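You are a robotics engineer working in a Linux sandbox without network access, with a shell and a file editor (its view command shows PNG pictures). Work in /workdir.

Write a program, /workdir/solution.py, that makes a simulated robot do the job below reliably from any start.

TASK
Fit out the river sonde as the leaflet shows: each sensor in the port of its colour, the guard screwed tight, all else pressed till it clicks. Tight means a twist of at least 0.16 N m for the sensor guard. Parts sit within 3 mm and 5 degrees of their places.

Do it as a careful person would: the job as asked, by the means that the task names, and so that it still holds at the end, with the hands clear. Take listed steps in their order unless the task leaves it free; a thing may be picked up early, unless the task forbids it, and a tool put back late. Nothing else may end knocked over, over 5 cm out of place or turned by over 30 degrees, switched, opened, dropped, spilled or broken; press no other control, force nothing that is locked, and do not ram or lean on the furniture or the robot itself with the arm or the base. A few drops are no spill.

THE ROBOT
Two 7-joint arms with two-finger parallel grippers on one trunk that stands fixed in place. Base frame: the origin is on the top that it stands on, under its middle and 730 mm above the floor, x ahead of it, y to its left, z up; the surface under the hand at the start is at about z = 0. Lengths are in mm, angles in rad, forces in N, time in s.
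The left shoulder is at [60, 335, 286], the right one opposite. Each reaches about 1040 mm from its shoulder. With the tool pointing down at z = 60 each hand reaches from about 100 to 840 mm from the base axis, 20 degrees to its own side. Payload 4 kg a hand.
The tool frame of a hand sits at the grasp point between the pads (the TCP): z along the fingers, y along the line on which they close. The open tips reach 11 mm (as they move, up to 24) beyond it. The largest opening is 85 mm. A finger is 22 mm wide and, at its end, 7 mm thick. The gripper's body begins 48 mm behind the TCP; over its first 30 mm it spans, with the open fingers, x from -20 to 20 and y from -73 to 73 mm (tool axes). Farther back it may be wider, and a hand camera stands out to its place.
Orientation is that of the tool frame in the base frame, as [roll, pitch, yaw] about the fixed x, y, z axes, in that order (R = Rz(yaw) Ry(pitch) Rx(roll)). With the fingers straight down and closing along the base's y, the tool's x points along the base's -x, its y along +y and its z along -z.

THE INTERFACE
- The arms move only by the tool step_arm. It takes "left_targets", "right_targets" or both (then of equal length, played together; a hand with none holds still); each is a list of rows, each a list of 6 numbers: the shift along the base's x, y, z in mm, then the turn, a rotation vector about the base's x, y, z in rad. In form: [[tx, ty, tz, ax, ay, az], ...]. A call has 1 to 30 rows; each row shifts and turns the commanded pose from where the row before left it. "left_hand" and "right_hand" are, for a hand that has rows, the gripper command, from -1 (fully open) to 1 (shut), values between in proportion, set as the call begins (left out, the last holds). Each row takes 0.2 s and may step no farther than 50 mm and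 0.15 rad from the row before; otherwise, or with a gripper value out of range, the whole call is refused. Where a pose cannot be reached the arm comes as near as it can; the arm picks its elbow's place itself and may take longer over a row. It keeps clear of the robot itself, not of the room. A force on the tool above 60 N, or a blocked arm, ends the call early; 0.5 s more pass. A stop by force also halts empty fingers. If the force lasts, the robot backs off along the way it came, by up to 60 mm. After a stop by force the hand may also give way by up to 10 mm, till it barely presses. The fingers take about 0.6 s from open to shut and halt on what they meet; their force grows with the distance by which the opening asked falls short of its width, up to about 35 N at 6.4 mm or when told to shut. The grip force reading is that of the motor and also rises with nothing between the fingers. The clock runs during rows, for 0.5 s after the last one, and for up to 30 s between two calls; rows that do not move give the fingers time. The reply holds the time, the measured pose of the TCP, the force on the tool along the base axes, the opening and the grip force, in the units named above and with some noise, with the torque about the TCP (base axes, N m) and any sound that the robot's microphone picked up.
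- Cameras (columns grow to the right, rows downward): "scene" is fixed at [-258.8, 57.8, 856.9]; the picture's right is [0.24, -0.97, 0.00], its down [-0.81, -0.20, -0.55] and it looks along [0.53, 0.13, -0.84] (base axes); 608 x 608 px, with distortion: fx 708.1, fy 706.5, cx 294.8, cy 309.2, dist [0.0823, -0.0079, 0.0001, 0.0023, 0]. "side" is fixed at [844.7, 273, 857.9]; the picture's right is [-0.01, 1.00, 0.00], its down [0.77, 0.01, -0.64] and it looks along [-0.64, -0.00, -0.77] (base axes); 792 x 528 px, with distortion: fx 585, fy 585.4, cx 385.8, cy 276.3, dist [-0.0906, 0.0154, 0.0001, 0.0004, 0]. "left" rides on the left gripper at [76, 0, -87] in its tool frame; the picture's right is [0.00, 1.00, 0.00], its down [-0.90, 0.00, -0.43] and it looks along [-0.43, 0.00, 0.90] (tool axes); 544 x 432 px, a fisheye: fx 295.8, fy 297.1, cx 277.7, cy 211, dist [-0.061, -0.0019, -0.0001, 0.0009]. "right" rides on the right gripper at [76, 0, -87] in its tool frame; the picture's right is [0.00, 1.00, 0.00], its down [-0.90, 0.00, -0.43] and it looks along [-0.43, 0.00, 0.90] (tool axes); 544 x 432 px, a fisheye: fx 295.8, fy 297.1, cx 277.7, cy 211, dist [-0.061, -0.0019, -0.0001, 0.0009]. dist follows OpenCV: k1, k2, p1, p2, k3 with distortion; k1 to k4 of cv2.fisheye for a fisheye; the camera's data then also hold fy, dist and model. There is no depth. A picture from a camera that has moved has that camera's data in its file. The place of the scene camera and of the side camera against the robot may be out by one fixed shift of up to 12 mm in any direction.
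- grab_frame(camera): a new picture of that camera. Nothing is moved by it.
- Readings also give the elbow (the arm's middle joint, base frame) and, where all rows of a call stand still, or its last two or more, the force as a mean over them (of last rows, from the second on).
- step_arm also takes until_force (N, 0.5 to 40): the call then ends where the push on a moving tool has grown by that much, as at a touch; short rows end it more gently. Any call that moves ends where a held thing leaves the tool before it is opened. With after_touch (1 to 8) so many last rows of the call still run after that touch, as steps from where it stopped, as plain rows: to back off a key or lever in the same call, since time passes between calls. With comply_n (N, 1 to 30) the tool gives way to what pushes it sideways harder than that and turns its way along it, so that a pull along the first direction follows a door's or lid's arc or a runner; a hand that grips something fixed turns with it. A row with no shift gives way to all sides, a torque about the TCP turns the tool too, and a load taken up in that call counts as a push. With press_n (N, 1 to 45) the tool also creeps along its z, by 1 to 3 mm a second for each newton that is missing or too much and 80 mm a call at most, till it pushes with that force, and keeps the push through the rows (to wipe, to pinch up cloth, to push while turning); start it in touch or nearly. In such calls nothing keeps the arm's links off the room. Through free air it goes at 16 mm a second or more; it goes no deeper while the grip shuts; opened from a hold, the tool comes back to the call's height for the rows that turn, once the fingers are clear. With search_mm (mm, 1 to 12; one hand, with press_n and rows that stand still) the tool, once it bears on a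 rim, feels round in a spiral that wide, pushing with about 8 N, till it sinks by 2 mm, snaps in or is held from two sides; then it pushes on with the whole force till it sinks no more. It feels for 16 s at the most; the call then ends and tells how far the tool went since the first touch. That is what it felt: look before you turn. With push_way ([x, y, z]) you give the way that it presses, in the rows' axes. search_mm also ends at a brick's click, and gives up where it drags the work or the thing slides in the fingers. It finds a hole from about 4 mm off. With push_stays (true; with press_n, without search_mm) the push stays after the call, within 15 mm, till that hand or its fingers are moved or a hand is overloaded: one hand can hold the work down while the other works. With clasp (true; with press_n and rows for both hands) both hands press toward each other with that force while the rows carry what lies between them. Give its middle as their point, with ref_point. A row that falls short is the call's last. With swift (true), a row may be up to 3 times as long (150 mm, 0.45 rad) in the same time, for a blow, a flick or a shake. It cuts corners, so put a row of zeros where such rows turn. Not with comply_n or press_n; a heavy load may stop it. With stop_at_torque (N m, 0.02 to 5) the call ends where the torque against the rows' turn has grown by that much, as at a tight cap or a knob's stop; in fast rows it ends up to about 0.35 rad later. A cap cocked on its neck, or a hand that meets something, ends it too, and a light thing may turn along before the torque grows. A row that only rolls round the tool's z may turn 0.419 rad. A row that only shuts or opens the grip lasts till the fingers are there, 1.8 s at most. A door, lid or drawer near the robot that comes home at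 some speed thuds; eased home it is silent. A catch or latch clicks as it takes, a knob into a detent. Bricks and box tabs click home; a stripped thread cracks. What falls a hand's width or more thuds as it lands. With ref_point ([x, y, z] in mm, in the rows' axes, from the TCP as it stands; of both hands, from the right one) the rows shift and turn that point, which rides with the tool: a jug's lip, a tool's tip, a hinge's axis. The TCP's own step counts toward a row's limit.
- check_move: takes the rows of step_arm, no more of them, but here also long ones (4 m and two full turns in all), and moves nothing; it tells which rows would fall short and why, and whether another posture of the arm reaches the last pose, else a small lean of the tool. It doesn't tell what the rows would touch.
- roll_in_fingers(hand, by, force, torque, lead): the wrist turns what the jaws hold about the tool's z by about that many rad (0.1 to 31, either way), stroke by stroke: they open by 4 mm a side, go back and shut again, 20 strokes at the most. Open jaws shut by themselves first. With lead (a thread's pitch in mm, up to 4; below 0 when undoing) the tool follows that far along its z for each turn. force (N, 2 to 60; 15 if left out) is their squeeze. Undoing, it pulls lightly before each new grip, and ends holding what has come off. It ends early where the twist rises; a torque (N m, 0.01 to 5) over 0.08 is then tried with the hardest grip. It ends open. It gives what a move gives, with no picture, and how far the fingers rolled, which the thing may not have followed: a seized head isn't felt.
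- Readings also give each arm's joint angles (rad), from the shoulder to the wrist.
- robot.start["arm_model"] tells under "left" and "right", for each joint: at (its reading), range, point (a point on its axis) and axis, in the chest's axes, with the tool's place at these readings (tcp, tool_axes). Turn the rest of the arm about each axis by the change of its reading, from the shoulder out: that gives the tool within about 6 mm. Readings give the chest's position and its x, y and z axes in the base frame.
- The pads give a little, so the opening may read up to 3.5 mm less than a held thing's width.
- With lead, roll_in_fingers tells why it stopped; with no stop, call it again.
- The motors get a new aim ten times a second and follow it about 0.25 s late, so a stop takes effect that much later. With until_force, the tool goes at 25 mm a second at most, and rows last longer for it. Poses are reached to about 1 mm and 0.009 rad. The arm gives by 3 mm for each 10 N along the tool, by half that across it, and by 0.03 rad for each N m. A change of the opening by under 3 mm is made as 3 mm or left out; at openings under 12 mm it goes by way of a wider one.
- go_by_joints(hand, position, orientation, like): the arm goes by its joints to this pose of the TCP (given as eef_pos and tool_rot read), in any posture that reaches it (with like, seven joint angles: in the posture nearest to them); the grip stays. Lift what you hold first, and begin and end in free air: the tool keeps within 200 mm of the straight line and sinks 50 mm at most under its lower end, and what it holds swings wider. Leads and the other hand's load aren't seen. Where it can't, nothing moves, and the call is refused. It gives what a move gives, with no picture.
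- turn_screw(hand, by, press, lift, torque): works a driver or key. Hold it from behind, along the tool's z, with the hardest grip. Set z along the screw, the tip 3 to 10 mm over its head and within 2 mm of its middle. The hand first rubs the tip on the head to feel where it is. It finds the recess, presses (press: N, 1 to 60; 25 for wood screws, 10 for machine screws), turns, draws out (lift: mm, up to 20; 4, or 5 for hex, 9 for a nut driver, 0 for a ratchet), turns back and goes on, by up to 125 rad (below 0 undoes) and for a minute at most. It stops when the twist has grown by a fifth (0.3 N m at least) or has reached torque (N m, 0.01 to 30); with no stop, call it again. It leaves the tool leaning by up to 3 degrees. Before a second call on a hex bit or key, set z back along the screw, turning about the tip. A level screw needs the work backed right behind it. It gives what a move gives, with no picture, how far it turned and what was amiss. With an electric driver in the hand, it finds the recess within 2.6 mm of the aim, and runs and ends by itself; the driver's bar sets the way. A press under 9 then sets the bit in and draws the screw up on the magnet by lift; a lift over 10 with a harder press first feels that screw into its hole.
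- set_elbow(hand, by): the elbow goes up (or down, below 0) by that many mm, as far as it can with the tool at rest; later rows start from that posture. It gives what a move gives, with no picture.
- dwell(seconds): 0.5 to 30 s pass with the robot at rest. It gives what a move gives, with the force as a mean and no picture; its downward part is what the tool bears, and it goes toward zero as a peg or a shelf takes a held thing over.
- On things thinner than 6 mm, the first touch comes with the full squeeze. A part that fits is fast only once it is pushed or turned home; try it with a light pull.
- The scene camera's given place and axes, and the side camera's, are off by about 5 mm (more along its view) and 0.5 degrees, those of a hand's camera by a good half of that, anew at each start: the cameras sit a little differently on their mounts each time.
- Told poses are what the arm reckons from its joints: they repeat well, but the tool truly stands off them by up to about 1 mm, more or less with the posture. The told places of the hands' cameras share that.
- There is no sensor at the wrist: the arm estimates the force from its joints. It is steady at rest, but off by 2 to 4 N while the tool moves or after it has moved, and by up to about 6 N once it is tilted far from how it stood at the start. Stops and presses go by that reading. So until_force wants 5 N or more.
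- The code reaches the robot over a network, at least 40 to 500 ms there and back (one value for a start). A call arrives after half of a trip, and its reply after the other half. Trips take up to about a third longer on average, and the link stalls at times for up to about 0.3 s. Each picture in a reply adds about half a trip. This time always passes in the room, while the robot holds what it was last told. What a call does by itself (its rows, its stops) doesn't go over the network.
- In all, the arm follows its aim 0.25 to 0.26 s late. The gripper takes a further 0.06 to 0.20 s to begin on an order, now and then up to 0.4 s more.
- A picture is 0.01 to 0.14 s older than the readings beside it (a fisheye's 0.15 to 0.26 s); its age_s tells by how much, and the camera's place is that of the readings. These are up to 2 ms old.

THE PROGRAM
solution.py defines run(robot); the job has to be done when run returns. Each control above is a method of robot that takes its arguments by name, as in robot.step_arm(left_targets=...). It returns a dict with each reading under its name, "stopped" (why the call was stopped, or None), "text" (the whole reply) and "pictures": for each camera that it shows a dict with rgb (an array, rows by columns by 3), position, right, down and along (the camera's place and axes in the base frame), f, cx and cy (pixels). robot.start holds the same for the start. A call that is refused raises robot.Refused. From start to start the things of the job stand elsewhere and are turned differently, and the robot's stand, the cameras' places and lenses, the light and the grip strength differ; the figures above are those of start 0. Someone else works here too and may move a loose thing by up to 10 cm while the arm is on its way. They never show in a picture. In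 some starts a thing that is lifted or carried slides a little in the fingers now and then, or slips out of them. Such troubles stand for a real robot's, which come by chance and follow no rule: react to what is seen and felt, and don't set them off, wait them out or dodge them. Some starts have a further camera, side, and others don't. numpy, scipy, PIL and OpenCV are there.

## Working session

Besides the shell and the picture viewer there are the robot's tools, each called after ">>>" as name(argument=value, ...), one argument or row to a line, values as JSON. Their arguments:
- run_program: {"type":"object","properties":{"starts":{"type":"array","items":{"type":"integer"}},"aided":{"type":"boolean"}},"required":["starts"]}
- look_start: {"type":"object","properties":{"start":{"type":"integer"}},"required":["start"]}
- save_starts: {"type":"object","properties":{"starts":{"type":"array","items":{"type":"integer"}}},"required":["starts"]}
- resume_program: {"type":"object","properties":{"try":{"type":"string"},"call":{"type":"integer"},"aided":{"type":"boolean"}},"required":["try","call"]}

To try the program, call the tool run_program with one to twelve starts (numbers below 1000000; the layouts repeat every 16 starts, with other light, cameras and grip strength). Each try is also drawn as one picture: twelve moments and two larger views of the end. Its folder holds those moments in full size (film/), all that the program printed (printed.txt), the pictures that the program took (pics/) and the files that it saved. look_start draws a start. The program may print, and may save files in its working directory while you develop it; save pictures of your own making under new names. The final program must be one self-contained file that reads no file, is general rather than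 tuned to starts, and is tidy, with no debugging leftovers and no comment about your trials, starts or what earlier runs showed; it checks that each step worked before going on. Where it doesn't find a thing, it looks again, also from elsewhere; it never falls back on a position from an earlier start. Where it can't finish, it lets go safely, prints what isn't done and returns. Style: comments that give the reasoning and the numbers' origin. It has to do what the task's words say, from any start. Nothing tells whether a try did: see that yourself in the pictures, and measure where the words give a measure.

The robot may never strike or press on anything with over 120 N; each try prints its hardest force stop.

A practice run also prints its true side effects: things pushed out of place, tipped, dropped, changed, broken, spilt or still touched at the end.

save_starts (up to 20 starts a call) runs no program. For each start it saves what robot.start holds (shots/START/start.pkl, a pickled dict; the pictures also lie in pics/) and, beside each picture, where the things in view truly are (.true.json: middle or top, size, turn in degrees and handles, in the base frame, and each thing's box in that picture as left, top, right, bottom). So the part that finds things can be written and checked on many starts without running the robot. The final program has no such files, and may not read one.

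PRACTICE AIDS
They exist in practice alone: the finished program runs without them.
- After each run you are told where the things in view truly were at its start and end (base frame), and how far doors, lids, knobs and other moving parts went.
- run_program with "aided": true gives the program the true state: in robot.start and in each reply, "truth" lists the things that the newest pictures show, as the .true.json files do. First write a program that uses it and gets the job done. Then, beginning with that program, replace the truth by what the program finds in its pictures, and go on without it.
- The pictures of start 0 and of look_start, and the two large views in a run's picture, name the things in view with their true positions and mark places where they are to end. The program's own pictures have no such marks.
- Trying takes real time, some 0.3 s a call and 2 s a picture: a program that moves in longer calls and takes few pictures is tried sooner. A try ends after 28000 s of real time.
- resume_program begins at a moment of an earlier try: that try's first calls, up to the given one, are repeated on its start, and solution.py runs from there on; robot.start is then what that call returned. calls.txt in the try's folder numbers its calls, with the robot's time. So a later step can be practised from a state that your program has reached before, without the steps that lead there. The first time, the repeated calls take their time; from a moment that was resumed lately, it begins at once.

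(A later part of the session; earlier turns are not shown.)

```bash
cd /workdir; cat src/50_job.py
```

```text
# --------------------------------------------------------------------------
# Parts and grips. A hold is a part's pose in the tool's axes.
# --------------------------------------------------------------------------
# length, radius; where along it the pads take it and how far beyond the TCP that point then is;
# the openings before the grip and after letting go; the lift that frees it; the height
# of its base when put on, and on the way there, over all that is on the sonde by then.
Part = namedtuple("Part", "length radius grip_at pads wide release lift seat above")
PIN_SEAT = FACE_Z - PORT_DEPTH
GUARD_TOP_Z = GUARD_HOME_Z + GUARD_LEN
PARTS = {colour: Part(SENSOR_LEN, SENSOR_R, 68, 13, 32, 24, 120, PIN_SEAT, 180) for colour in COLOURS}
PARTS["wiper"] = Part(WIPER_LEN, HUB_R, 96, 13, 36, 30, 120, PIN_SEAT, 180)
# The guard may slide down by half its length and still be held; it then just clears the wiper.
PARTS["guard"] = Part(GUARD_LEN, GUARD_R, 61, 4, 85, 85, 150, GUARD_REST_Z, 242)
PARTS["sinker"] = Part(SINKER_H, SINKER_R, 16, 14.5, 85, 80, 110, GUARD_TOP_Z - SPIGOT_H, 230)
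# How little it is liked, the hold, the width between the pads and the opening before it.
Grip = namedtuple("Grip", "dislike hold width wide")
HOVER = 80.0      # the look before a grip is taken this far over it, clear of the tallest neighbour
FINGERTIPS = 24.0  # beyond the TCP when shut
TIPS_HALF = np.array([11.0, 7.0, 0.0])     # of the face that they then form together
# To be turned over, the sinker is held by its middle, this far beyond the TCP. The tool can then
# lean through a right angle, between these limits, with fingers and camera clear of the bench.
TUMBLE_AT, TUMBLE_LEANS = 16.0, np.linspace(-50, 40, 7) * DEG
# A hole takes a pin that is up to 1.4 mm off. After a miss the aim goes round in steps of
# 1.6 mm, first toward and from the camera, which is the way that it judges worst.
TAPS = 1.6 * np.array([(0, 0), (0, 0), (1, 0), (-1, 0), (0, 1), (0, -1), (2, 0), (-2, 0),
                       (1, 1), (-1, -1), (1, -1), (-1, 1), (3, 0), (-3, 0)])
ROUNDS = 16       # of seeking, taking and putting on, for one part
SWEEPS = 3        # of the whole bench, before a part counts as lost
WORK_RADIUS = 490.0  # the parts are laid out within 390 mm of the sonde, and may be moved by 100
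EXACT = 1e-3      # the spread of what a fit is not to change


def label(name):
    return name + " sensor" if name in COLOURS else name


def tips_at(opening):
    """The fingertips draw back as they open."""
    return np.interp(opening, [30, 58, 85], [FINGERTIPS, 19.5, 11])


def finger_points(opening):
    """Points on the fingers, which are 22 mm wide and 7 thick, and on the links that spread out behind them."""
    profile = list(itertools.product((0, 7), (0, 8, 16, 24, 38))) + [(19, 45), (31, 52)]
    return np.array([(x, side * (opening / 2 + y), tips_at(opening) - z) for x in np.linspace(-11, 11, 5)
                     for side in (1, -1) for y, z in profile])


def tool_for(pose, hold):
    R = pose[1] @ hold[1].T
    return pose[0] - R @ hold[0], R


def raised(pose, mm):
    return pose[0] + mm * UP, pose[1]


def backed(pose, mm):
    return pose[0] - mm * pose[1][:, 2], pose[1]


def camera_on(target, distance, heading, lean):
    """The tool pose that shows a point in the clear middle of the picture, 12 degrees off the fingers."""
    R = tool_axes(heading, lean)
    return target - R @ (CAMERA + distance * np.array([-np.sin(12 * DEG), 0, np.cos(12 * DEG)])), R


def usual_grips(name, shifts=(0, -6, 6)):
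    """The ways to take a part as it is laid out. The tool may lean, which widens the arm's reach,
    and may stand off a sensor's middle, which keeps the fingers off its neighbours on the sonde."""
    part = PARTS[name]
    if name == "guard":
        # It lies when taken and stands when put on. With the camera toward the foot and
        # the fingers leaning that way too, the hand then stays over all loose things.
        ways = [(lean, 0, shift) for lean in (75, 60, 87) for shift in shifts]
    else:
        offsets = (0, 4, -4, 7, -7) if name in COLOURS else (0,)
        ways = [(lean, x, 0) for lean in (0, 15, -15, 30, -30) for x in offsets]
    for lean, x, shift in ways:
        # The brush points at the camera but for half a side of the sixteen-sided hub:
        # pads that take it by two corners let it roll.
        axes = tool_axes(np.pi * 17 / 16 if name == "wiper" else 0.0, lean * DEG).T
        hold = np.array([x, 0, part.pads]) - (part.grip_at + shift) * axes[:, 2], axes
        yield Grip(abs(abs(lean) - ways[0][0]) / 50 + abs(x) / 40 + abs(shift) / 20, hold, 2 * part.radius, part.wide)


def lying_grips(name, pose, places):
    """Across a rod that lies, with the fingertips 1.5 mm over the bench, or up to 10 mm past its middle if it
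    is propped up. They may lean along it, which keeps the hand off its neighbours, as long as the pads still reach
    below its middle over half of their width. With the camera toward its top, the wrist ends near its stop
    when the rod is raised."""
    width, rest = 2 * (SHAFT_R if name == "wiper" else SENSOR_R), at_rest(name, ORIGIN, level(0.0))
    for (k, along), lean, heading in itertools.product(enumerate(places), (0, 10, -10, -20), (0, 180)):
        R = tool_axes(heading * DEG, lean * DEG)
        least, most = along_part(rest, along)[2] - 1.5, min(along_part(pose, along)[2] - 3, 10)
        for depth, dislike in [(most, 0), (least, 0.3)] if most > least + 1 else [(least, 0)]:
            tcp = np.array([along, 0, -depth]) - R @ [11 * np.sign(lean), 0, FINGERTIPS]
            hold = in_hand((tcp, R), (ORIGIN, pointing(level(0.0))))
            yield Grip(dislike + k / 5 + abs(lean) / 12 + heading / 200, hold, width, width + 12)


def tumbling_grips():
    """Round the middle of a sinker that is upside down."""
    for lean in (0, 20, -20, -40):
        axes = tool_axes(0.0, lean * DEG).T
        hold = end_for_end((TUMBLE_AT * UP - SINKER_H / 2 * axes[:, 2], axes), SINKER_H)
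        yield Grip(abs(lean) / 50, hold, 2 * SINKER_R, 85)


def onward_grips(name, pose):
    """The grips from which a part can go on to the sonde. A sinker that is upside down has to be turned
    over first, and a rod that lies goes to the other hand, for which its upper part has to stay free."""
    if name == "guard" or upright(pose):
        return usual_grips(name)
    if name == "sinker":
        return tumbling_grips()
    return lying_grips(name, pose, (56, 46, 64) if name == "wiper" else (24, 30, 18))


def moving_grips(name, pose):
    """These and others, which only serve to move it."""
    if upright(pose) or name == "sinker":
        return onward_grips(name, pose)
    if name == "guard":
        grips = [grip._replace(wide=wide) for grip in usual_grips(name, (0, -20, 20, -46, 46)) for wide in (85, 68)]
        return grips + [grip._replace(hold=end_for_end(grip.hold, GUARD_LEN)) for grip in grips]
    places = (46, 56, 38, 66, 30, 22, 14) if name == "wiper" else (40, 47, 33, 54, 26, 61, 68, 18, 75)
    return lying_grips(name, pose, places)


def squared(hold):
    """The pads centre a round part between them and lay it along them, whatever was seen."""
    base, axes = hold
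    axis = unit(axes[:, 2] * [1, 0, 1])
    return base * [1, 0, 1], spin(np.cross(axes[:, 2], axis)) @ axes


def at_rest(name, middle, axis, support=0.0):
    """The pose of a part that rests on a level support, as near to this middle and axis as can be."""
    part = PARTS[name]
    if name == "sinker":
        axis, z = np.sign(axis[2]) * UP, SINKER_H / 2
    else:
        slope = WIPER_SLOPE * (name == "wiper")
        axis, z = unit(level(bearing(axis)) + slope * UP), part.radius - slope * (BRUSH_LOW - WIPER_LEN / 2)
    return at_height(middle, support + z) - part.length / 2 * axis, pointing(axis)


def settled(name, pose):
    """A fit is good to about 3 mm and 3 degrees. A part that is nearly
    upright, or nearly at rest on something level, is taken to be just that."""
    half = PARTS[name].length / 2
    middle, axis = along_part(pose, half), pose[1][:, 2]
    for support in (0.0, PLATE_Z, HOLDER_Z):
        rest = at_rest(name, middle, axis, support)
        if abs(along_part(rest, half)[2] - middle[2]) < 4.5 and rest[1][:, 2] @ axis > np.cos(5 * DEG):
            return rest
    axis = UP if axis[2] > np.cos(5 * DEG) else axis
    return middle - half * axis, pointing(axis)


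def fit_fallen(views, name, rough, holes):
    """The share that fits and the exact pose of a fallen part, from close views of its rough pose."""
    length = PARTS[name].length
    pose = search_fallen(views, name, length, along_part(rough, length / 2), 25, [rough] + holes)[1]
    middle = along_part(pose, length / 2)
    guesses = [pose] + [hole for hole in holes if np.linalg.norm(along_part(hole, length / 2) - middle) < 15]
    if name == "sinker":
        guesses.append(at_rest(name, middle, UP))
        guesses += [end_for_end(guess, length) for guess in guesses]
    elif name == "wiper":      # standing, it shows its brush more than its shaft
        area = Area(views, along_part(pose, length)[:2], 18, 32, cell=1)
        guesses = [search_wiper(area, guess[0][2])[1] if upright(guess) else guess for guess in guesses]
    share, pose, _ = max((fit_part(name, views, guess, along_part(guess, length / 2), guess[1],
                                   [3, 3, 3, 5 * DEG, 5 * DEG, EXACT], (12, 6, 3, 2) if name == "guard" else (4, 3, 2))
                          for guess in guesses), key=lambda f: f[0])
    if name in COLOURS:
        pose = cap_on_top(views, pose)
    return share, settled(name, right_way_round(views, pose) if name == "guard" else pose)


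def tumbling(middle, heading, z, leans):
    """The tool's poses as it leans round the sinker's middle at this height."""
    return [(at_height(middle, z) - TUMBLE_AT * R[:, 2], R) for R in (tool_axes(heading, lean) for lean in leans)]


# --------------------------------------------------------------------------
# The job.
# --------------------------------------------------------------------------
class Job:
    def __init__(self, robot):
        self.room, readings = Room(), dict(robot.start)
        self.arms = right, left = [Arm(robot, side, self.room, readings) for side in ("right", "left")]
        right.other, left.other = left, right
        self.arm = right          # the one at work; the other is parked meanwhile
        self.giver = None         # unless it holds a part out to it
        self.cramped = None       # the arm that last had no room to turn the sinker over
        self.random = np.random.default_rng(0)
        self.views = []           # from the last look round
        self.sonde = None
        self.holder, self.slots = None, []
        self.loose = {}           # the poses of the loose parts, as far as they are known
        self.last_seen = {}       # the places at which to look for them first
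        self.astray = set()       # the parts that have been in a hand, and so may now lie anyhow
        self.in_vain = []         # places at which the part next in turn could not be got
        self.misses = []          # tool poses at which the last tries at a grip failed
        self.grip = None          # on the part in the hand, with the hold as it was at first
        self.hold = None          # as it is now
        self.source = None        # the pose in which that part was found
        self.placed, self.done = [], []

    # ---- Looking round ----------------------------------------------------

    def use(self, arm):
        if arm.other is not self.giver:
            arm.other.park()
        self.arm = arm

    def look_at(self, arm, target, distance, leans=(0, 15, -15), unlike=()):
        """A picture of a point, with nothing in the way and from a side other than those of the given views."""
        self.use(arm)
        headings = np.arange(0, 360, 20) * DEG
        tools = [camera_on(target, distance, heading, lean * DEG) for lean in leans for heading in headings]
        spots, eyes = target + np.vstack([ORIGIN, ring(22, 4)]), np.array([p + R @ CAMERA for p, R in tools])
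        rays = spots + unit(eyes[:, None] - spots) * np.arange(25, distance, 12)[:, None, None, None]
        hidden = (self.room.distance(rays) < 2).any(0).mean(1)
        extra = [0.2 * (k // len(headings)) + sum(max(R[:, 1] @ view.tool[1][:, 1] + 0.3, 0) for view in unlike)
                 for k, (_, R) in enumerate(tools)]
        arm.go_to_best([[tool] for tool in tools], extra + 4 * hidden, opening=85, hand=OPEN_HAND)
        return arm.look()

    def views_of(self, target, distance=380, count=2, leans=(0, 15, -15)):
        """More pictures of a point, by the arm on its side or else by the other."""
        views = []
        for arm in sorted(self.arms, key=lambda arm: np.linalg.norm(arm.chain.shoulder - target)
                          - 150 * (arm is self.arm)):
            try:
                while len(views) < count:
                    views.append(self.masked(self.look_at(arm, target, distance, leans, unlike=views)))
            except Trouble:
                pass
        return views

    def masked(self, view):
        """The view with the trunk and the leaflet's drawings struck off it."""
        for a, b, radius in TRUNK:
            for centre in np.linspace(a, b, int(np.linalg.norm(np.subtract(b, a)) / radius) + 2):
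                view.hide_ball(centre, radius + 8)
        if self.room.leaflet is not None:
            foot, inward = self.room.leaflet
            slope = np.linspace(-4, LEAFLET_H + 5, 8)[:, None] * (UP + LEAFLET_LEAN * inward)
            strips = np.linspace(-1, 1, 11)[:, None] * (LEAFLET_W / 2 + 6) * np.cross(UP, inward)
            for a, b in zip(strips, strips[1:]):
                view.hide(foot + np.vstack([slope + a, slope + b]))
        return view

    def first_look(self):
        """Finds what is fixed or tall, the sonde and the leaflet, from well over both."""
        for arm in self.arms:
            arm.move(at_height(arm.aim[0], max(arm.aim[0][2], LEAFLET_H + 85)), opening=85)
        # The cameras face each other across the space that both arms can reach.
        lookouts = [camera_on(np.array([260, y, 0.0]), 450, heading * DEG, -10 * DEG)
                    for y, heading in ((-175, 90), (265, -90))]
        waiting = dict(zip(self.arms, lookouts))
        for arm in self.arms * 2:
            if arm in waiting and arm.by_joints(arm.chain.posture(*waiting[arm])):
                del waiting[arm]
        views = [self.masked(arm.look()) for arm in self.arms]
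        for x, y in ((300, 0), (350, 200), (350, -200), (450, 0), (None, None)):
            score, sonde = search_sonde(Area(views))
            if score > 0.3:
                score, leaflet = search_leaflet(Area(views, cell=4), sonde[1])
                if score > 0.45:
                    break
            if x is None:
                raise Trouble("the sonde and its leaflet were not found")
< truncated lines 279-701 >
..., found = max(fits, key=lambda f: f[0])
        print("hold", name, round(share, 2), ((found[0] - pose[0]) @ axes).round(1), (turn_between(pose[1], found[1]) @ axes / DEG).round(1))
        # The guard's flanks are half of its outline, and fit however far it has slid.
        if share > (0.62 if name == "guard" else 0.25):
            hold = in_hand(view.tool, found)
            self.carry(name, hold if name == "guard" else squared(hold))
        elif name == "guard":
            # Its foot is then out of view, 20 to 60 mm lower than it was.
            self.carry(name, (along_part(self.grip.hold, -45), self.grip.hold[1]))
            raise Trouble("the guard has slid too far in the fingers")

    # ---- Setting it down --------------------------------------------------

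    def set_down(self, name, poses, against=0.0, then=lambda tool: []):
        """Lowers the held part into the handiest of these poses, from which the tool can go on as `then` says."""
        arm, lift, tools = self.arm, PARTS[name].lift, [tool_for(pose, self.hold) for pose in poses]
        k = arm.go_to_best([[raised(tool, lift), tool] + then(tool) for tool in tools], against)
        arm.settle(*raised(tools[k], lift))
        arm.reach(arm.aim[0] + tools[k][0] - arm.pose[0])
        self.note(name, poses[k])
        return poses[k]

    def let_go(self, opening):
        self.arm.grip(opening)
        self.hold, self.arm.hand = None, OPEN_HAND

    def leave(self, opening):
        self.let_go(opening)
        self.arm.move(*backed(self.arm.aim, 70))

    def bare_spots(self, count):
        """The best places near the sonde where the bench was seen to be plain for 45 mm all round
        and nothing tall is near, and what speaks against each."""
        area = Area(self.views, self.sonde[0][:2], 300, 48, cell=3)
        plain = area.layer(lambda rgb: 1 - np.linalg.norm(grain(rgb), axis=-1), 0.0)
        plain = cv2.erode(cv2.GaussianBlur(plain, (0, 0), 1), cv2.getStructuringElement(cv2.MORPH_ELLIPSE, (31, 31)))
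        spots, plain = area.points[16::16, 16::16].reshape(-1, 3), plain[16::16, 16::16].ravel()
        gap = self.room.distance(spots, ("bench",))
        # An arm is handiest some 420 mm from its shoulder's column.
        reach = np.linalg.norm((spots - self.arm.chain.shoulder)[:, :2], axis=1)
        cost = (4 * np.clip(0.7 - plain, 0, None) + np.clip(110 - gap, 0, None) / 30 + np.abs(reach - 420) / 200
                + np.linalg.norm(spots - self.sonde[0], axis=1) / 300 + 5 * (spots[:, 0] < 150) + 10 * (gap < 55))
        best = np.argsort(cost)[:count]
        print("spots", spots[best[:4], :2].round().tolist(), plain[best[::5]].round(2), cost[best[::5]].round(1))
        return spots[best], cost[best]

    def set_aside(self, name):
        """Moves the held part to a bare spot, and leaves it so that it can then be taken and put on."""
        (spots, costs), angles = self.bare_spots(30), np.arange(0, 360, 30) * DEG
        against = np.repeat(costs, len(angles))
        poses = [at_rest(name, spot, level(angle) + self.source[1][2, 2] * UP) for spot in spots for angle in angles]
        if name == "sinker":
            poses = [(base, axes @ spin(UP * angle)) for (base, axes), angle in zip(poses, itertools.cycle(angles))]
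        self.set_down(name, poses, against + self.ease(name, poses, True))
        self.leave(self.grip.wide)

    def turn_over(self):
        """Tumbles the sinker upright by way of its rim. Before each quarter turn the
        fingers open just enough to swing back round it, so it can't roll away."""
        def swing(tool):
            heading, lean = heading_and_lean(tool[1])
            leans = np.r_[np.linspace(lean, TUMBLE_LEANS[0], 6)[1:], TUMBLE_LEANS[1:]]
            return tumbling(tool[0] + TUMBLE_AT * tool[1][:, 2], heading, SINKER_H / 2, leans)

        # The wrist sweeps 200 mm to either side, and few places leave room for that.
        (spots, costs), angles = self.bare_spots(80), np.arange(0, 360, 20) * DEG
        poses = [end_for_end((spot, spin(UP * angle)), SINKER_H) for spot in spots for angle in angles]
        try:
            arm, middle = self.arm, self.set_down("sinker", poses, np.repeat(costs, len(angles)), swing)[0]
        except NoWay:
            self.cramped = self.arm
            return self.set_aside("sinker")
        heading, lean = heading_and_lean(arm.pose[1])
        del self.loose["sinker"]
        for start, end in ((SINKER_H / 2, SINKER_R), (SINKER_R, SINKER_H / 2)):
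            self.let_go(2 * SINKER_R + 8)
            arm.glide(tumbling(middle, heading, start + 0.5, np.linspace(lean, TUMBLE_LEANS[0], 7)))
            arm.settle(*tumbling(middle, heading, start + 0.5, TUMBLE_LEANS[:1])[0])
            arm.grip(0)
            self.check_hold("sinker")
            # Its edge swings round at 32 mm from its middle.
            arm.glide(tumbling(middle, heading, 40, TUMBLE_LEANS))
            lean = TUMBLE_LEANS[-1]
            arm.reach(arm.aim[0] + tumbling(middle, heading, end + 0.5, [lean])[0][0] - arm.pose[0])
        self.note("sinker", at_rest("sinker", middle, UP))
        self.leave(85)

    # ---- Putting it on ----------------------------------------------------

    def base_z(self):
        return in_room(self.arm.pose, self.hold)[0][2]

    def down_to(self, z):
        """The aim that brings the part's base straight down to this height."""
        return self.arm.aim[0] + (z - self.base_z()) * UP

    def tap(self, name, angle, offset):
        """Lowers the part gently onto its place, `offset` aside, and says whether it went in."""
        arm, part = self.arm, PARTS[name]
        base, axes = self.seat(arm, name, angle)
        side = arm.pose[1][:, 1]
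        base = base + offset[0] * np.cross(side, UP) + offset[1] * side
        # A part that misses is stopped on the rim, this far over its seat.
        rim = SPIGOT_H if name == "sinker" else FACE_Z - part.seat
        arm.settle(*tool_for((at_height(base, part.above), axes), self.hold))
        if arm.reach(self.down_to(part.seat + rim + 7)):
            arm.settle(*tool_for((at_height(base, part.seat + rim + 7), axes), self.hold))
            arm.creep(self.down_to(part.seat - 12), 5.5, 1)
        print("touch", name, round(self.base_z() - part.seat, 1), offset, arm.clicked)
        self.check_hold(name)
        return arm.clicked or self.base_z() < part.seat + 0.55 * rim

    def put_on(self, name):
        arm, part = self.arm, PARTS[name]
        angles, options, against = self.ways_on(arm, name, self.hold)
        angle = angles[arm.go_to_best(options, np.minimum(against, 5))]
        arm.clicked = False
        for k, offset in enumerate(TAPS):
            self.measure_hold(name, knocked=k > 0)
            if self.tap(name, angle, offset):
                break
            arm.move(self.down_to(part.above), mm=15)
        else:
            raise Trouble("the %s does not go in" % label(name))
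        self.placed.append(name)
        # It should click while held, as the wiper may roll on a pad that lets it go before. The arm gives up
        # to 0.6 mm/N here. The weakest grip passes on about 25 N; a stiffer catch is pressed from above.
        if name != "guard" and not arm.clicked:
            arm.creep(self.down_to(part.seat - 14), 22, 1)
            print("push", name, round(self.base_z() - part.seat, 1), arm.clicked)
        self.note(name, self.seat(arm, name, angle))
        self.leave(part.release)

    def press(self, name):
        """Presses a part that stands in its place with the shut fingertips."""
        top = PARTS[name].seat + PARTS[name].length + FINGERTIPS
        arm = self.over(name, top + 8, 0)
        arm.creep(arm.aim[0] - 30 * UP, 36, 1)
        proud = arm.pose[0][2] - top
        print("press", name, round(proud, 1), arm.clicked)
        arm.move(*raised(arm.aim, 60))
        if proud < -5:
            self.placed.remove(name)
            del self.room.things[name]
            raise Trouble("the %s is not in its place" % label(name))
        # No catch takes over 30 N, so one that is silent now and lets the part sit flush had clicked before.
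        if not arm.clicked and abs(proud) > 0.9:
            raise Trouble("the %s does not click" % label(name))

    def over(self, name, z, opening):
        """Brings a hand straight down over a part on the sonde, to this height."""
        for arm in (self.arm, self.arm.other):
            tools = [(at_height(port(arm.sonde, name), z), tool_axes(heading * DEG)) for heading in range(0, 360, 15)]
            options = [[raised(tool, 70), tool] for tool in tools]
            cost, postures = arm.rate(options, ignore=(name,))
            if np.isfinite(cost.min()):
                break
        self.use(arm)
        # The wrist may have to roll both ways, so its last joint should be near its middle.
        tool = tools[arm.go_to_best(options, np.abs(postures[:, 6]) / 2, opening=opening, ignore=(name,))]
        if not arm.reach(arm.aim[0] + tool[0] - arm.pose[0]):
            raise Trouble("the fingers met the %s too soon" % label(name))
        arm.settle(*tool)
        return arm

    def guard_height(self):
        """Where the guard's foot is on the sonde, from its outline."""
        pose = at_height(self.arm.sonde[0], (GUARD_REST_Z + GUARD_HOME_Z) / 2), np.eye(3)
        share, pose, _ = fit_part("guard", [self.arm.look()], pose, pose[0], np.eye(3),
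                                  [0.3, 0.3, 6, EXACT, EXACT, EXACT], (8, 4, 2))
        print("guard", round(share, 2), pose[0].round(1))
        return pose[0][2] if share > 0.25 else np.inf

    def screw(self):
        """Takes the guard by its top band from above and screws it down."""
        arm = self.over("guard", GUARD_REST_Z + GUARD_LEN - 1, 85)
        # One call rolls some two and a half turns, and the thread has three.
        for _ in range(3):
            reply = arm.call("roll_in_fingers", hand=arm.side, by=31, torque=0.25, lead=THREAD_PITCH)
            arm.aim = arm.pose
            print("roll", reply["stopped"])
            if reply["stopped"]:
                break
        else:
            raise Trouble("the guard turns without coming tight")
        # A last twist, well over the 0.16 N m asked, makes sure. The open hand first gets room for it.
        if arm.chain.high[6] - arm.chain.signs[6] * arm.q[6] < 0.6:
            arm.step([[0, 0, 0, 0, 0, 0.1]] * 6, opening=85)
        arm.grip(0)
        reply = arm.step([[0, 0, 0, 0, 0, -0.02]] * 25, stop_at_torque=0.5)
        print("tight", reply["stopped"], reply[arm.side + "_ft_torque"])
        arm.grip(85)
        arm.move(*raised(arm.aim, 75))
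        if not reply["stopped"] or self.guard_height() > GUARD_HOME_Z + 3:
            raise Trouble("the guard does not come tight on the sonde's shoulder")
        self.note("guard", (at_height(arm.sonde[0], GUARD_HOME_Z), np.eye(3)))

    # ---- The whole ----------------------------------------------------------

    def back_off(self, name):
        """After a trouble: straight up into free air, and whatever is still held goes back or aside."""
        arm = self.arm
        if name in self.loose:
            self.in_vain.append(along_part(self.loose.pop(name), PARTS[name].length / 2))
        if self.hold is not None and not self.holding():
            base = in_room(arm.pose, self.hold)[0]
            self.hold, arm.hand, self.last_seen[name] = None, OPEN_HAND, at_height(base, 0)
            # Over a hole the wiper may well have dropped straight in, and it shows little from afar there.
            for hole in (self.source, self.seat(arm, name, 0.0)):
                if name == "wiper" and upright(hole) and np.linalg.norm((base - hole[0])[:2]) < 30:
                    self.note(name, hole)
        if self.hold is None and arm.opening > 2:      # it may have caught something by mistake
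            arm.grip(max(arm.opening, PARTS[name].release))
        arm.move(at_height(arm.pose[0], max(arm.pose[0][2], 315)), mm=15)
        if self.hold is not None and name == "guard":
            self.set_aside(name)
        elif self.hold is not None:
            turns = spin(np.arange(0, 360 if upright(self.source) else 1, 30)[:, None] * DEG * UP)
            self.set_down(name, [(self.source[0], self.source[1] @ turn) for turn in turns])
            self.leave(self.grip.wide)

    def advance(self, name):
        """Takes a part as far as one grip can, and says whether it is then fitted."""
        if name not in self.placed and name not in self.loose:
            self.seek(name)
        if name not in self.placed:
            try:
                onward = self.grasp(name)
            except NoGrip:
                self.drag(name)
                return False
            self.lift(name)
            if not onward:
                self.set_aside(name)
                return False
            if name == "sinker" and not upright(self.source):
                self.turn_over()
                return False
            if name != "guard" and not upright(self.source):
                self.hand_over(name)
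            self.put_on(name)
        if name == "guard":
            self.screw()
        elif not self.arm.clicked:
            self.press(name)
        self.arm.clicked = self.arm.other.clicked = False
        return True

    def attempt(self, name):
        troubled, sweeps = False, 0
        for _ in range(ROUNDS):
            try:
                if troubled:
                    self.back_off(name)
                troubled = False
                if self.advance(name):
                    return self.done.append(name)
            except (Trouble, ValueError) as trouble:      # the latter from a fit that has nothing to go by
                print("Trouble:", trouble)
                troubled, sweeps = True, sweeps + isinstance(trouble, Unseen)
                if sweeps == SWEEPS:
                    break
        self.give_up(name)
        raise Trouble("the %s could not be fitted" % label(name))

    def give_up(self, name):
        """Leaves the hand empty and clear. A part that can't go back is lowered onto what is beneath it."""
        try:
            self.back_off(name)
        except Trouble:
            if self.hold is not None:
                self.arm.creep(self.down_to(0))
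                self.let_go(self.grip.wide)
                self.arm.move(*raised(self.arm.aim, 100))

    def work(self):
        views = self.first_look()
        for arm in self.arms[::-1]:
            views += self.measure_sonde(arm)
        self.take_stock(views)
        for name in PARTS:
            self.attempt(name)
        self.arm.move(*raised(self.arm.aim, 60))


def run(robot):
    job = Job(robot)
    try:
        job.work()
    except Trouble as trouble:
        print("Stopped:", trouble)
    left = [label(name) for name in PARTS if name not in job.done]
    print("Not fitted: " + ", ".join(left) if left else "The sonde is fitted out.")
```

```bash
cd /workdir; sed -n 275,500p src/50_job.py
```

```text
                if score > 0.45:
                    break
            if x is None:
                raise Trouble("the sonde and its leaflet were not found")
            views += self.views_of(np.array([x, y, 0.0]), 480)
        self.room.leaflet, self.room.bench = leaflet, (sonde[0], level(sonde[1]))
        self.note_sonde(sonde)
        return views

    def note_sonde(self, sonde):
        self.sonde = middle, angle = sonde
        self.room.things.update(
            sonde=Body(middle, angle, 0, GUARD_R, FACE_Z), plate=Body(middle, angle, PLATE_HALF, 0, PLATE_Z),
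            clamp=Body(middle, angle, 0, CLAMP_R, CLAMP_Z),
            lug=Body(middle - LUG_REACH / 2 * level(angle + np.pi / 2), angle, (9, LUG_REACH / 2), 0, CLAMP_Z))

    def measure_sonde(self, arm):
        """Each arm measures the ports for itself, while none is covered yet."""
        views = []
        for _ in range(3):
            for distance, leans in ((280, (0, -15)), (175, (0, 15)), (175, (0, 15)), (175, (25, 10))):
                views.append(self.look_at(arm, self.sonde[0], distance, leans, unlike=views[-3:]))
            arm.mount = np.zeros(6)
            score, sonde = search_sonde(Area(views[-4:], self.sonde[0][:2], 20, 25, cell=1))
            if score > 0.25 and calibrate(arm, views[-4:], sonde) > 0.7:
                self.note_sonde(arm.sonde)
                return views
        raise Trouble("the ports could not be measured")

    def note(self, name, pose):
        part, axis = PARTS[name], pose[1][:, 2]
        base, top = pose[0], along_part(pose, part.length)
        if name == "wiper" and upright(pose):
            top = top + (BRUSH_REACH - HUB_R) * pose[1][:, 0]
        height = max(base[2], top[2]) + part.radius * np.hypot(axis[0], axis[1])
        # Rounded ends, set in a little, cover square ones well enough.
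        half = max(np.linalg.norm((top - base)[:2]) / 2 - 0.6 * part.radius * np.hypot(axis[0], axis[1]), 0)
        self.room.things[name] = Body((base + top) / 2, bearing(top - base), (half, 0), part.radius, height)
        if name not in self.placed:
            self.loose[name], self.last_seen[name] = pose, at_height(base + top, 0) / 2

    def take_stock(self, views):
        """Notes the parts that these views show as they were laid out. It takes
        a better match to move a thing that is known than to find one that isn't."""
        self.views = [self.masked(view) for view in views]
        area = Area(self.views, self.sonde[0][:2], WORK_RADIUS)
        away = np.linalg.norm((area.points - self.sonde[0])[..., :2], axis=-1)
        area.free &= (away > CLAMP_R) & (away < WORK_RADIUS)
        score, holder = search_holder(area, [name not in self.astray for name in self.slots] or [True] * 5)
        print("stock holder", round(score, 2), holder[0].round())
        missing = not self.slots or any(name not in self.loose and name not in self.astray for name in self.slots)
        if score > (0.4 if missing else 0.6):
            self.holder, self.slots = holder, self.slots or sort_sensors(area, holder) + ["wiper"]
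            self.room.things["holder"] = Body(*holder, HOLDER_HALF, 0, HOLDER_Z)
            for k, name in enumerate(self.slots):
                if name not in self.astray:
                    self.note(name, (slot(holder, k), spin(UP * (holder[1] + np.pi / 2))))
        for name, search in (("guard", search_guard), ("sinker", search_sinker)):
            if name not in self.astray:
                score, pose = search(area)
                print("stock", name, round(score, 2), pose[0].round())
                if score > (0.6 if name in self.loose else 0.36):
                    self.note(name, right_way_round(views, pose) if name == "guard" else pose)

    def seek(self, name):
        """Looks for a part where it was last seen, then over the whole bench. Whatever
        has twice been taken for it in vain is left out of every other search."""
        middle, views = at_height(self.sonde[0], 0), []
        places = [self.last_seen[name]] if name in self.last_seen else []
        places += [middle + [x, y, 0] for x, y in ((0, 0), (0, -260), (0, 260), (160, 60), (-130, 0))]
        decoys = [a for a, b in itertools.combinations(self.in_vain, 2)
                  if np.linalg.norm(a - b) < 20 and len(self.in_vain) % 2 == 0]
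        for place in places:
            new = self.views_of(place, count=3 if name in self.astray else 2)
            for view, decoy in itertools.product(new, decoys):
                view.hide_ball(decoy, 40)
            views += new
            if new:
                self.take_stock(views)
                if name in self.astray:
                    self.find_fallen(name, new, place)
            if name in self.loose or name in self.placed:
                return
        self.in_vain.clear()
        raise Unseen("the %s is nowhere to be seen" % label(name))

    def find_fallen(self, name, views, place):
        """Takes a close look at up to three things round this place that may be the part."""
        part, seat = PARTS[name], self.seat(self.arm, name, 0.0)
        holes = [seat]
        if part.radius <= HUB_R:
            holes += [self.seat(self.arm, colour, 0.0) for colour in COLOURS]
            holes += [(slot(self.holder, k), np.eye(3)) for k in range(5)]
        for _ in range(3):
            score, pose = search_fallen(views, name, part.length, place, 220, holes)
            middle = along_part(pose, part.length / 2)
            print("far", name, round(score, 2), middle.round())
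            if score < 0.25:      # about the best that the bare bench gives
                return
            close = self.views_of(middle, 210, 3, (25, 10))
            if len(close) > 1:
                share, pose = fit_fallen(close, name, pose, holes)
                print("near", name, round(share, 2), along_part(pose, part.length / 2).round(1), pose[1][:, 2].round(2))
                if share > self.least_share(name):
                    if name != "wiper" and upright(pose) and np.linalg.norm(pose[0] - seat[0]) < 4.5:
                        self.placed.append(name)      # it has dropped into its place
                    return self.note(name, pose)
            for view in views:
                view.hide_ball(middle, 35)

    def least_share(self, name):
        """Of an outline that has to lie on edges. A true fit has over 0.7 and a false one up to 0.5, but a
        fallen wiper is faint, and a hand that holds a part out hides some of it while it vouches for its place."""
        return 0.42 if self.giver else 0.48 if name == "wiper" and name in self.astray else 0.6

    def sight(self, name, view):
        """A part's exact pose, if it is still about where it was last seen."""
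        pose, part = self.loose[name], PARTS[name]
        middle = along_part(pose, part.length / 2)
        area = Area([view], middle[:2], 18, part.length if name == "guard" else 32, cell=2 if name == "guard" else 1)
        if name == "wiper" and upright(pose):
            guesses = [search_wiper(area, pose[0][2])[1], pose]
        elif name == "guard" and name not in self.astray:
            # From one side only, its shadow and its windows blur where it ends.
            pose = search_guard(area)[1]
            guesses = [at_rest(name, along_part(pose, GUARD_LEN / 2 + shift), spin(UP * turn * DEG) @ pose[1][:, 2])
                       for shift in (0, 9, -9, 18, -18) for turn in (0, 4, -4)]
        elif name in COLOURS and upright(pose) or name not in self.astray:
            # A round part keeps the turn that it was given, as the plan goes by that.
            found = search_sensor(area, name, pose[0][2]) if name in COLOURS else search_sinker(area)
            guesses = [(found[1][0], pose[1]), pose]
        else:
            # What lies may have rolled on a little.
            guesses = [(pose[0] + roll * pose[1][:, 1], pose[1]) for roll in (0, 7, -7, 14, -14, 21, -21)]
        reaches = (14, 8, 4, 2) if name == "guard" else (6, 3, 2)
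        share, pose = max((self.refit(name, view, guess, 6, reaches) for guess in guesses), key=lambda f: f[0])
        if name in COLOURS and name not in self.astray:
            # One that has had a knock may lean by up to 8 degrees in the holder.
            vouched, leaning = self.fit_leaning(name, view, pose)
            slant = np.linalg.norm(leaning[1][:2, 2])
            if vouched > 0.65 and slant < 12 * DEG and (slant > 4 * DEG or share < 0.65):
                share, pose = vouched, leaning
        print("sight", name, 1, round(share, 2), pose[0].round(1), (pose[1][:2, 2] / DEG).round(1))
        if share < self.least_share(name):
            raise Trouble("the %s is not where it was" % label(name))
        if name == "guard" and not upright(pose):
            pose = right_way_round([view], pose)
        self.note(name, pose)
        return pose

    @staticmethod
    def refit(name, view, pose, spread, reaches):
        """One view tells a part's place and turn, given its height and slope."""
        return fit_part(name, [view], pose, along_part(pose, PARTS[name].grip_at), np.eye(3),
                        [spread, spread, EXACT, EXACT, EXACT, 0.12], reaches)[:2]

    @staticmethod
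    def fit_leaning(name, view, pose):
        """Both ends of a standing sensor's sleeve are at known heights, so one view tells its lean to 2.5 degrees."""
        pivot, spread = along_part(pose, 60), [6, 6, EXACT, 4 * DEG, 4 * DEG, EXACT]
        guesses = [(pivot + tilt @ (pose[0] - pivot), tilt @ pose[1]) for tilt in spin(ring(3 * DEG, 6))]
        return max((fit_part(name, [view], guess, pivot, np.eye(3), spread, (6, 3, 2))[:2] for guess in guesses),
                   key=lambda f: f[0])

    # ---- Taking a part ----------------------------------------------------

    def squeeze_cost(self, tools, openings, name, slack=0.0):
        """What it counts against tool poses that their fingers come near other things."""
        fingers = np.vstack([finger_points(opening) for opening in openings])
        points = np.array([p + fingers @ R.T for p, R in tools])
        gap = self.room.distance(points, ignore=(name, "bench")).min(-1) + slack
        return np.where((gap > 1.2) & (points[..., 2].min(-1) > 0), np.clip(5 - gap, 0, None) / 4, np.inf)

    def seat(self, arm, name, angle):
        return at_height(port(arm.sonde, name), PARTS[name].seat), spin(UP * (arm.sonde[1] + angle))

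    def ways_on(self, arm, name, hold):
        """Turns of the part on the sonde, the tool's poses for each, and what speaks against them."""
        part = PARTS[name]
        angles = [0.0] if name == "wiper" else np.arange(0, 360, 15) * DEG
        tools = [tool_for(self.seat(arm, name, angle), hold) for angle in angles]
        options = [[raised(tool, part.above - part.seat), tool, backed(tool, 70)] for tool in tools]
        return angles, options, self.squeeze_cost(tools, [part.release], name)

    def lies(self, name):
        return name != "sinker" and not upright(self.loose.get(name, self.source))

    def rating(self, name):
        """A rod that has fallen may lie in a tight spot, where the hand has no room to spare."""
        return dict(ignore=(name,), hand=SHUT_HAND if name != "guard" and self.lies(name) else HAND)

    def rated(self, arm, name, ways):
        """Those of the ways that the arm can go, each with its whole cost put in front. A way ends
        with the tool's poses and an extra cost."""
        ways = [way for way in ways if np.isfinite(way[-1])]
        costs = arm.rate([way[-2] for way in ways], **self.rating(name))[0] if ways else []
        return [(cost + way[-1], *way) for cost, way in zip(costs, ways) if np.isfinite(cost)]

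    def overlap(self, name, pose):
        """How far a part in this pose seems to reach into other things."""
        spine = np.linspace(pose[0], along_part(pose, PARTS[name].length), 12)[1:]
        return max(PARTS[name].radius - self.room.distance(spine, (name, "bench")).min(), 0)

    def slack(self, name, pose):
        """The room is known to a few mm only: a rod that seems to lie in a wall shows that this is farther off."""
        return min(self.overlap(name, pose), 4) if PARTS[name].radius <= HUB_R and not upright(pose) else 0

    def takings(self, arm, name, poses, onward):
        """The ways for an arm to take the part in any of these poses, if need be so that it
        can go onward: (cost, index of the pose, grip, the tool's poses, extra cost)."""
        if onward and arm is self.cramped and not upright(poses[0]):
            return []
        slack, ways = self.slack(name, poses[0]), []
        for grip in (onward_grips if onward else moving_grips)(name, poses[0]):
            tools = [tool_for(pose, grip.hold) for pose in poses]
            slopes = np.abs([R[2, 1] for _, R in tools])
            extra = (grip.dislike + np.where(slopes < 0.3, 2 * slopes, np.inf)
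                     + self.squeeze_cost(tools, (grip.wide, grip.width), name, slack)
                     + self.squeeze_cost([raised(tool, HOVER) for tool in tools], [85], name)
                     + [2 * sum(np.linalg.norm(p - q) < 10 and abs(R[:, 1] @ S[:, 1]) > 0.9 for q, S in self.misses)
                        for p, R in tools])
            if onward and (name == "guard" or upright(poses[0])) and np.isfinite(extra).any():
                _, options, against = self.ways_on(arm, name, grip.hold)
                extra += (arm.rate(options, ignore=(name,))[0] + against).min()
            ways += [(k, grip, [raised(tool, HOVER), tool, raised(tool, PARTS[name].lift)], extra[k])
                     for k, tool in enumerate(tools)]
```

```bash
cd /workdir; sed -n 500,705p src/50_job.py
```

```text
                     for k, tool in enumerate(tools)]
        return self.rated(arm, name, ways)

    def ease(self, name, poses, onward):
        """For each pose, the cost of the best way to take the part there; 10 if there is none."""
        costs = np.full(len(poses), 10.0)
        for arm in self.arms:
            for cost, k, *_ in self.takings(arm, name, poses, onward):
                costs[k] = min(costs[k], cost)
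        return costs

    def go_by_best_arm(self, name, plans, opening):
        """Travels to the start of the best of each arm's ways, as `takings` lists them, and returns that way."""
        costs = {arm: min(way[0] for way in ways) + 0.4 * (arm is not self.arm) for arm, ways in plans.items() if ways}
        for arm in sorted(costs, key=costs.get):
            *_, options, extra = zip(*plans[arm])
            try:
                self.use(arm)
                best = arm.go_to_best(options, np.array(extra), opening, other_q=arm.other.q, **self.rating(name))
                return plans[arm][best]
            except Trouble:
                pass
        return None

    def approach(self, name):
        """Picks an arm and a grip and goes over the part. Returns the grip, the turn of a round
        part, and whether it can go onward from there or has to be set aside first."""
        pose, arms = self.loose[name], [self.giver.other] if self.giver else self.arms
        turns = spin(np.arange(0, 1 if name == "wiper" and upright(pose) else 360, 15)[:, None] * DEG * UP)
        poses = [(pose[0], pose[1] @ turn) for turn in turns]
        if self.lies(name) and name in self.astray and len(self.misses) > 2:
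            raise NoGrip("the %s can't be got hold of" % label(name))
        for onward in (True,) if self.giver else (True, False):
            way = self.go_by_best_arm(name, {arm: self.takings(arm, name, poses, onward) for arm in arms}, 85)
            if way:
                return way[2], turns[way[1]], onward
        raise NoGrip("neither arm can take the %s" % label(name))

    def pressings(self, name):
        """The tool poses in which the shut fingertips bear on a part that lies, each with its cost."""
        pose, axis = self.loose[name], self.loose[name][1][:, 2]
        # The guard is closed at its ends only, and the wiper has its brush at one.
        places = (14, 110) if name == "guard" else (20, 36, 52, 68)
        radius, slack = SHAFT_R if name == "wiper" else PARTS[name].radius, self.slack(name, pose)
        # To keep off a wall, the tips may lean, and the part's crest may pass 3 mm within their edge.
        spots = patch((0, 4, -4, 8, -8), (0, 4, -4))
        for along, heading, lean in itertools.product(places, range(0, 360, 30), (0, 18, -18, -36)):
            R = tool_axes(bearing(axis) + heading * DEG, lean * DEG)
            slope = R[:, 2] @ axis
            crest = along_part(pose, along) - radius * unit(R[:, 2] - slope * axis)
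            # Tips that slope along the crest touch where it passes under their lower edge.
            way = -np.sign(slope) * (abs(slope) > 0.05) * (axis @ R) * [1, 1, 0]
            run = ((TIPS_HALF - spots * np.sign(way))[:, :2] / np.maximum(np.abs(way[:2]), 1e-6)).min(1, keepdims=True)
            tools = [(crest - R @ (spot + FINGERTIPS * UP), R) for spot in spots + run * way]
            cost = self.squeeze_cost(tools, [0], name, slack) + np.abs(spots).sum(1) / 16 + abs(lean) / 25
            if np.isfinite(cost.min()):
                # Chance varies a second try.
                yield tools[cost.argmin()], cost.min() + self.random.uniform(0, 0.8)

    def drags(self, name):
        """Each arm's ways to draw a part that lies: (cost, the pose it ends in, the tool's poses,
        extra cost). It would roll if drawn sideways, so it goes along itself only."""
        pose, pressings, ways = self.loose[name], list(self.pressings(name)), []
        middle, axis = along_part(pose, PARTS[name].length / 2), pose[1][:, 2]
        for way in level(bearing(axis) + np.array([0, np.pi])) if pressings else []:
            shifts = list(itertools.takewhile(
                lambda shift: self.overlap(name, (pose[0] + shift, pose[1])) < self.overlap(name, pose) + 2,
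                np.arange(20, 141, 20)[:, None] * way))
            ends = [at_rest(name, middle + shift, axis) for shift in shifts]
            for shift, end, ease in zip(shifts, ends, self.ease(name, ends, False) if ends else []):
                for (p, R), cost in pressings:
                    path = [(p + share * shift, R) for share in np.linspace(0, 1, 5)]
                    cost += self.squeeze_cost(path, [0], name, self.slack(name, pose)).max()
                    ways.append((end, [raised(path[0], HOVER)] + path, cost + ease + np.linalg.norm(shift) / 200))
        return {arm: self.rated(arm, name, ways) for arm in self.arms}

    def drag(self, name):
        """Draws a part out of a tight spot; the pads hold better than the bench does."""
        self.misses.clear()
        way = self.lies(name) and self.go_by_best_arm(name, self.drags(name), 0)
        if not way:
            raise Trouble("the %s is out of reach" % label(name))
        arm, (_, end, (hover, start, *_, stop), _) = self.arm, way
        arm.settle(*hover)
        if not arm.reach(arm.aim[0] + start[0] + 6 * UP - arm.pose[0]) or not arm.creep(arm.aim[0] - 13 * UP, 6, 1):
            raise Trouble("the fingers missed the %s" % label(name))
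        print("drag", name, arm.side, start[0].round(), stop[0].round(), start[1][:, 2].round(2), arm.pose[0])
        arm.move(arm.aim[0] + stop[0] - start[0], mm=4, press_n=8, push_way=[0, 0, -1])
        arm.move(*raised(arm.aim, HOVER), mm=10)
        self.note(name, end)

    def grasp(self, name):
        """Shuts a hand on a part; says whether it can go onward in that grip."""
        for _ in range(4):
            grip, turn, onward = self.approach(name)
            arm, planned, views = self.arm, self.loose[name], [self.arm.look()]
            self.misses.append(raised(arm.pose, -HOVER))      # until the grip has worked
            pose = self.sight(name, views[0])
            # The plan leaves each joint at least 3 degrees.
            if angle_between(planned[1], pose[1]) < 3 * DEG and np.linalg.norm(pose[0] - planned[0]) < 15:
                break
            self.misses.pop()
        tool = tool_for((pose[0], pose[1] @ turn), grip.hold)
        # Someone may move it until the last moment, and a closer look is a better one, though the fingers hide more.
        arm.move(*raised(tool, 55 if name == "guard" else 38), opening=grip.wide)
        views.append(arm.look())
        share, pose = self.refit(name, views[1], pose, 2, (4, 3, 2))
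        print("close", name, arm.side, round(share, 2), onward, round(grip.dislike, 2), grip.width)
        reversed_guard = name == "guard" and not upright(pose) and right_way_round(views, pose) is not pose
        if reversed_guard or share < (0.5 if name in self.astray else 0.75) * self.least_share(name):
            raise Trouble("the %s is not as it seemed" % label(name))
        pose = pose[0], pose[1] @ turn
        tool = tool_for(pose, grip.hold)
        arm.settle(at_height(tool[0], arm.pose[0][2]), tool[1])
        if not arm.reach(arm.aim[0] + tool[0] - arm.pose[0]):
            raise Trouble("the fingers met something on their way to the %s" % label(name))
        arm.settle(*tool)
        hold = in_hand(arm.pose, pose)
        self.source, self.grip = pose, grip._replace(hold=squared(hold))
        arm.grip(0)
        if not self.holding():
            raise Trouble("the fingers missed the %s" % label(name))
        self.carry(name, self.grip.hold)
        self.astray.add(name)
        del self.loose[name], self.room.things[name], self.in_vain[:]
        return onward

    def lift(self, name):
        self.arm.move(self.arm.aim[0] + PARTS[name].lift * UP, mm=15)
        self.check_hold(name)
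        self.misses.clear()

    def hand_over(self, name):
        """Holds a rod upright in mid-air, where the other hand takes it as it would from the holder."""
        giver, taker, kept = self.arm, self.arm.other, (self.grip, self.hold, self.source)
        side = np.sign(taker.chain.shoulder[1])
        tools = [tool_for((np.array([x, y, z]), spin(UP * angle * DEG)), self.hold)
                 for x in (270, 350, 430) for y in (-90, 0, 90) for z in (210, 300) for angle in range(0, 360, 20)]
        # The giver should point at the taker, so that it stays out of its way; chance varies a second try.
        giver.go_to_best([[tool, backed(tool, 90)] for tool in tools],
                         [1 - side * R[1, 2] + p[2] / 200 for p, R in tools] + self.random.uniform(0, 0.6, len(tools)))
        self.check_hold(name)
        base, axes = in_room(giver.pose, self.hold)
        self.note(name, (base + taker.sonde[0] - giver.sonde[0], axes))
        self.giver = giver
        try:
            self.grasp(name)
        except Trouble:
            del self.loose[name], self.room.things[name]
            self.arm, (self.grip, self.hold, self.source) = giver, kept
            taker.grip(max(taker.opening, PARTS[name].wide))
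            taker.move(*raised(taker.aim, 0 if taker.parked else HOVER))
            taker.park()
            raise
        finally:
            self.giver = None
        self.source = slot(self.holder, self.slots.index(name)), self.source[1]
        giver.grip(kept[0].wide)
        giver.hand = OPEN_HAND
        giver.move(*backed(giver.aim, 90))
        giver.park()
        self.check_hold(name)

    def carry(self, name, hold):
        """Notes a hold, and the balls that cover the part in it."""
        part, self.hold = PARTS[name], hold
        inset = min(0.8 * part.radius, part.length / 2)
        along = np.linspace(inset, part.length - inset, int(part.length / part.radius) + 1)[:, None]
        self.arm.hand = np.vstack([HAND, np.c_[along_part(hold, along), np.full(len(along), part.radius + 4)]])

    def holding(self):
        """The pads give by up to 3.5 mm, and they reach 3 mm into the guard's windows."""
        return -7 < self.arm.opening - self.grip.width < 3

    def check_hold(self, name):
        if not self.holding():
            raise Trouble("the %s slipped out of the fingers" % label(name))

    def measure_hold(self, name, knocked):
        """Sees how the part now sits. One camera hardly tells a slide from a tilt, but
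        left to itself a part only slides downward; a knock on its end tilts it too."""
        view = self.arm.look()
        self.check_hold(name)
        pose, (tcp, tool) = in_room(view.tool, self.grip.hold), view.tool
        axes = np.array([np.cross(tool[:, 1], pose[1][:, 2]), tool[:, 1], pose[1][:, 2]]).T
        pads = tcp + PARTS[name].pads * tool[:, 2]
        pivot = pads + (pose[0] - pads) @ axes[:, 0] * axes[:, 0]
        if name == "guard":
            # It was lifted lying, so down was across it, and a pad may sit in a window.
            spread, reaches = [3, 1.5, 3, EXACT, 5 * DEG, EXACT], (16, 8, 4, 2)
        else:
            tilt, roll = (5 if knocked else 1) * DEG, 0.3 if name == "wiper" else EXACT
            spread, reaches = [0.3, 0.4, 3, EXACT, tilt, roll], (5, 3, 2)
        fits = []
        for slide in (0, -4, 4, -8, 8, -12, -16):
            slid = pose[0] + slide * axes[:, 2], pose[1]
            for turn in (0.0, brush_turn(view, slid)) if name == "wiper" else (0.0,):
                guess = slid[0], pose[1] @ spin(UP * turn)
                share, found, x = fit_part(name, [view], guess, pivot, axes, spread, reaches, held=True)
                # It most likely sits as it was taken: each mm or degree of change takes 1 % more of the outline.
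                fits.append((share - 0.01 * (abs(slide + x[2]) + abs(turn + x[5]) / DEG), found))
        share, found = max(fits, key=lambda f: f[0])
        print("hold", name, round(share, 2), ((found[0] - pose[0]) @ axes).round(1), (turn_between(pose[1], found[1]) @ axes / DEG).round(1))
        # The guard's flanks are half of its outline, and fit however far it has slid.
        if share > (0.62 if name == "guard" else 0.25):
            hold = in_hand(view.tool, found)
```

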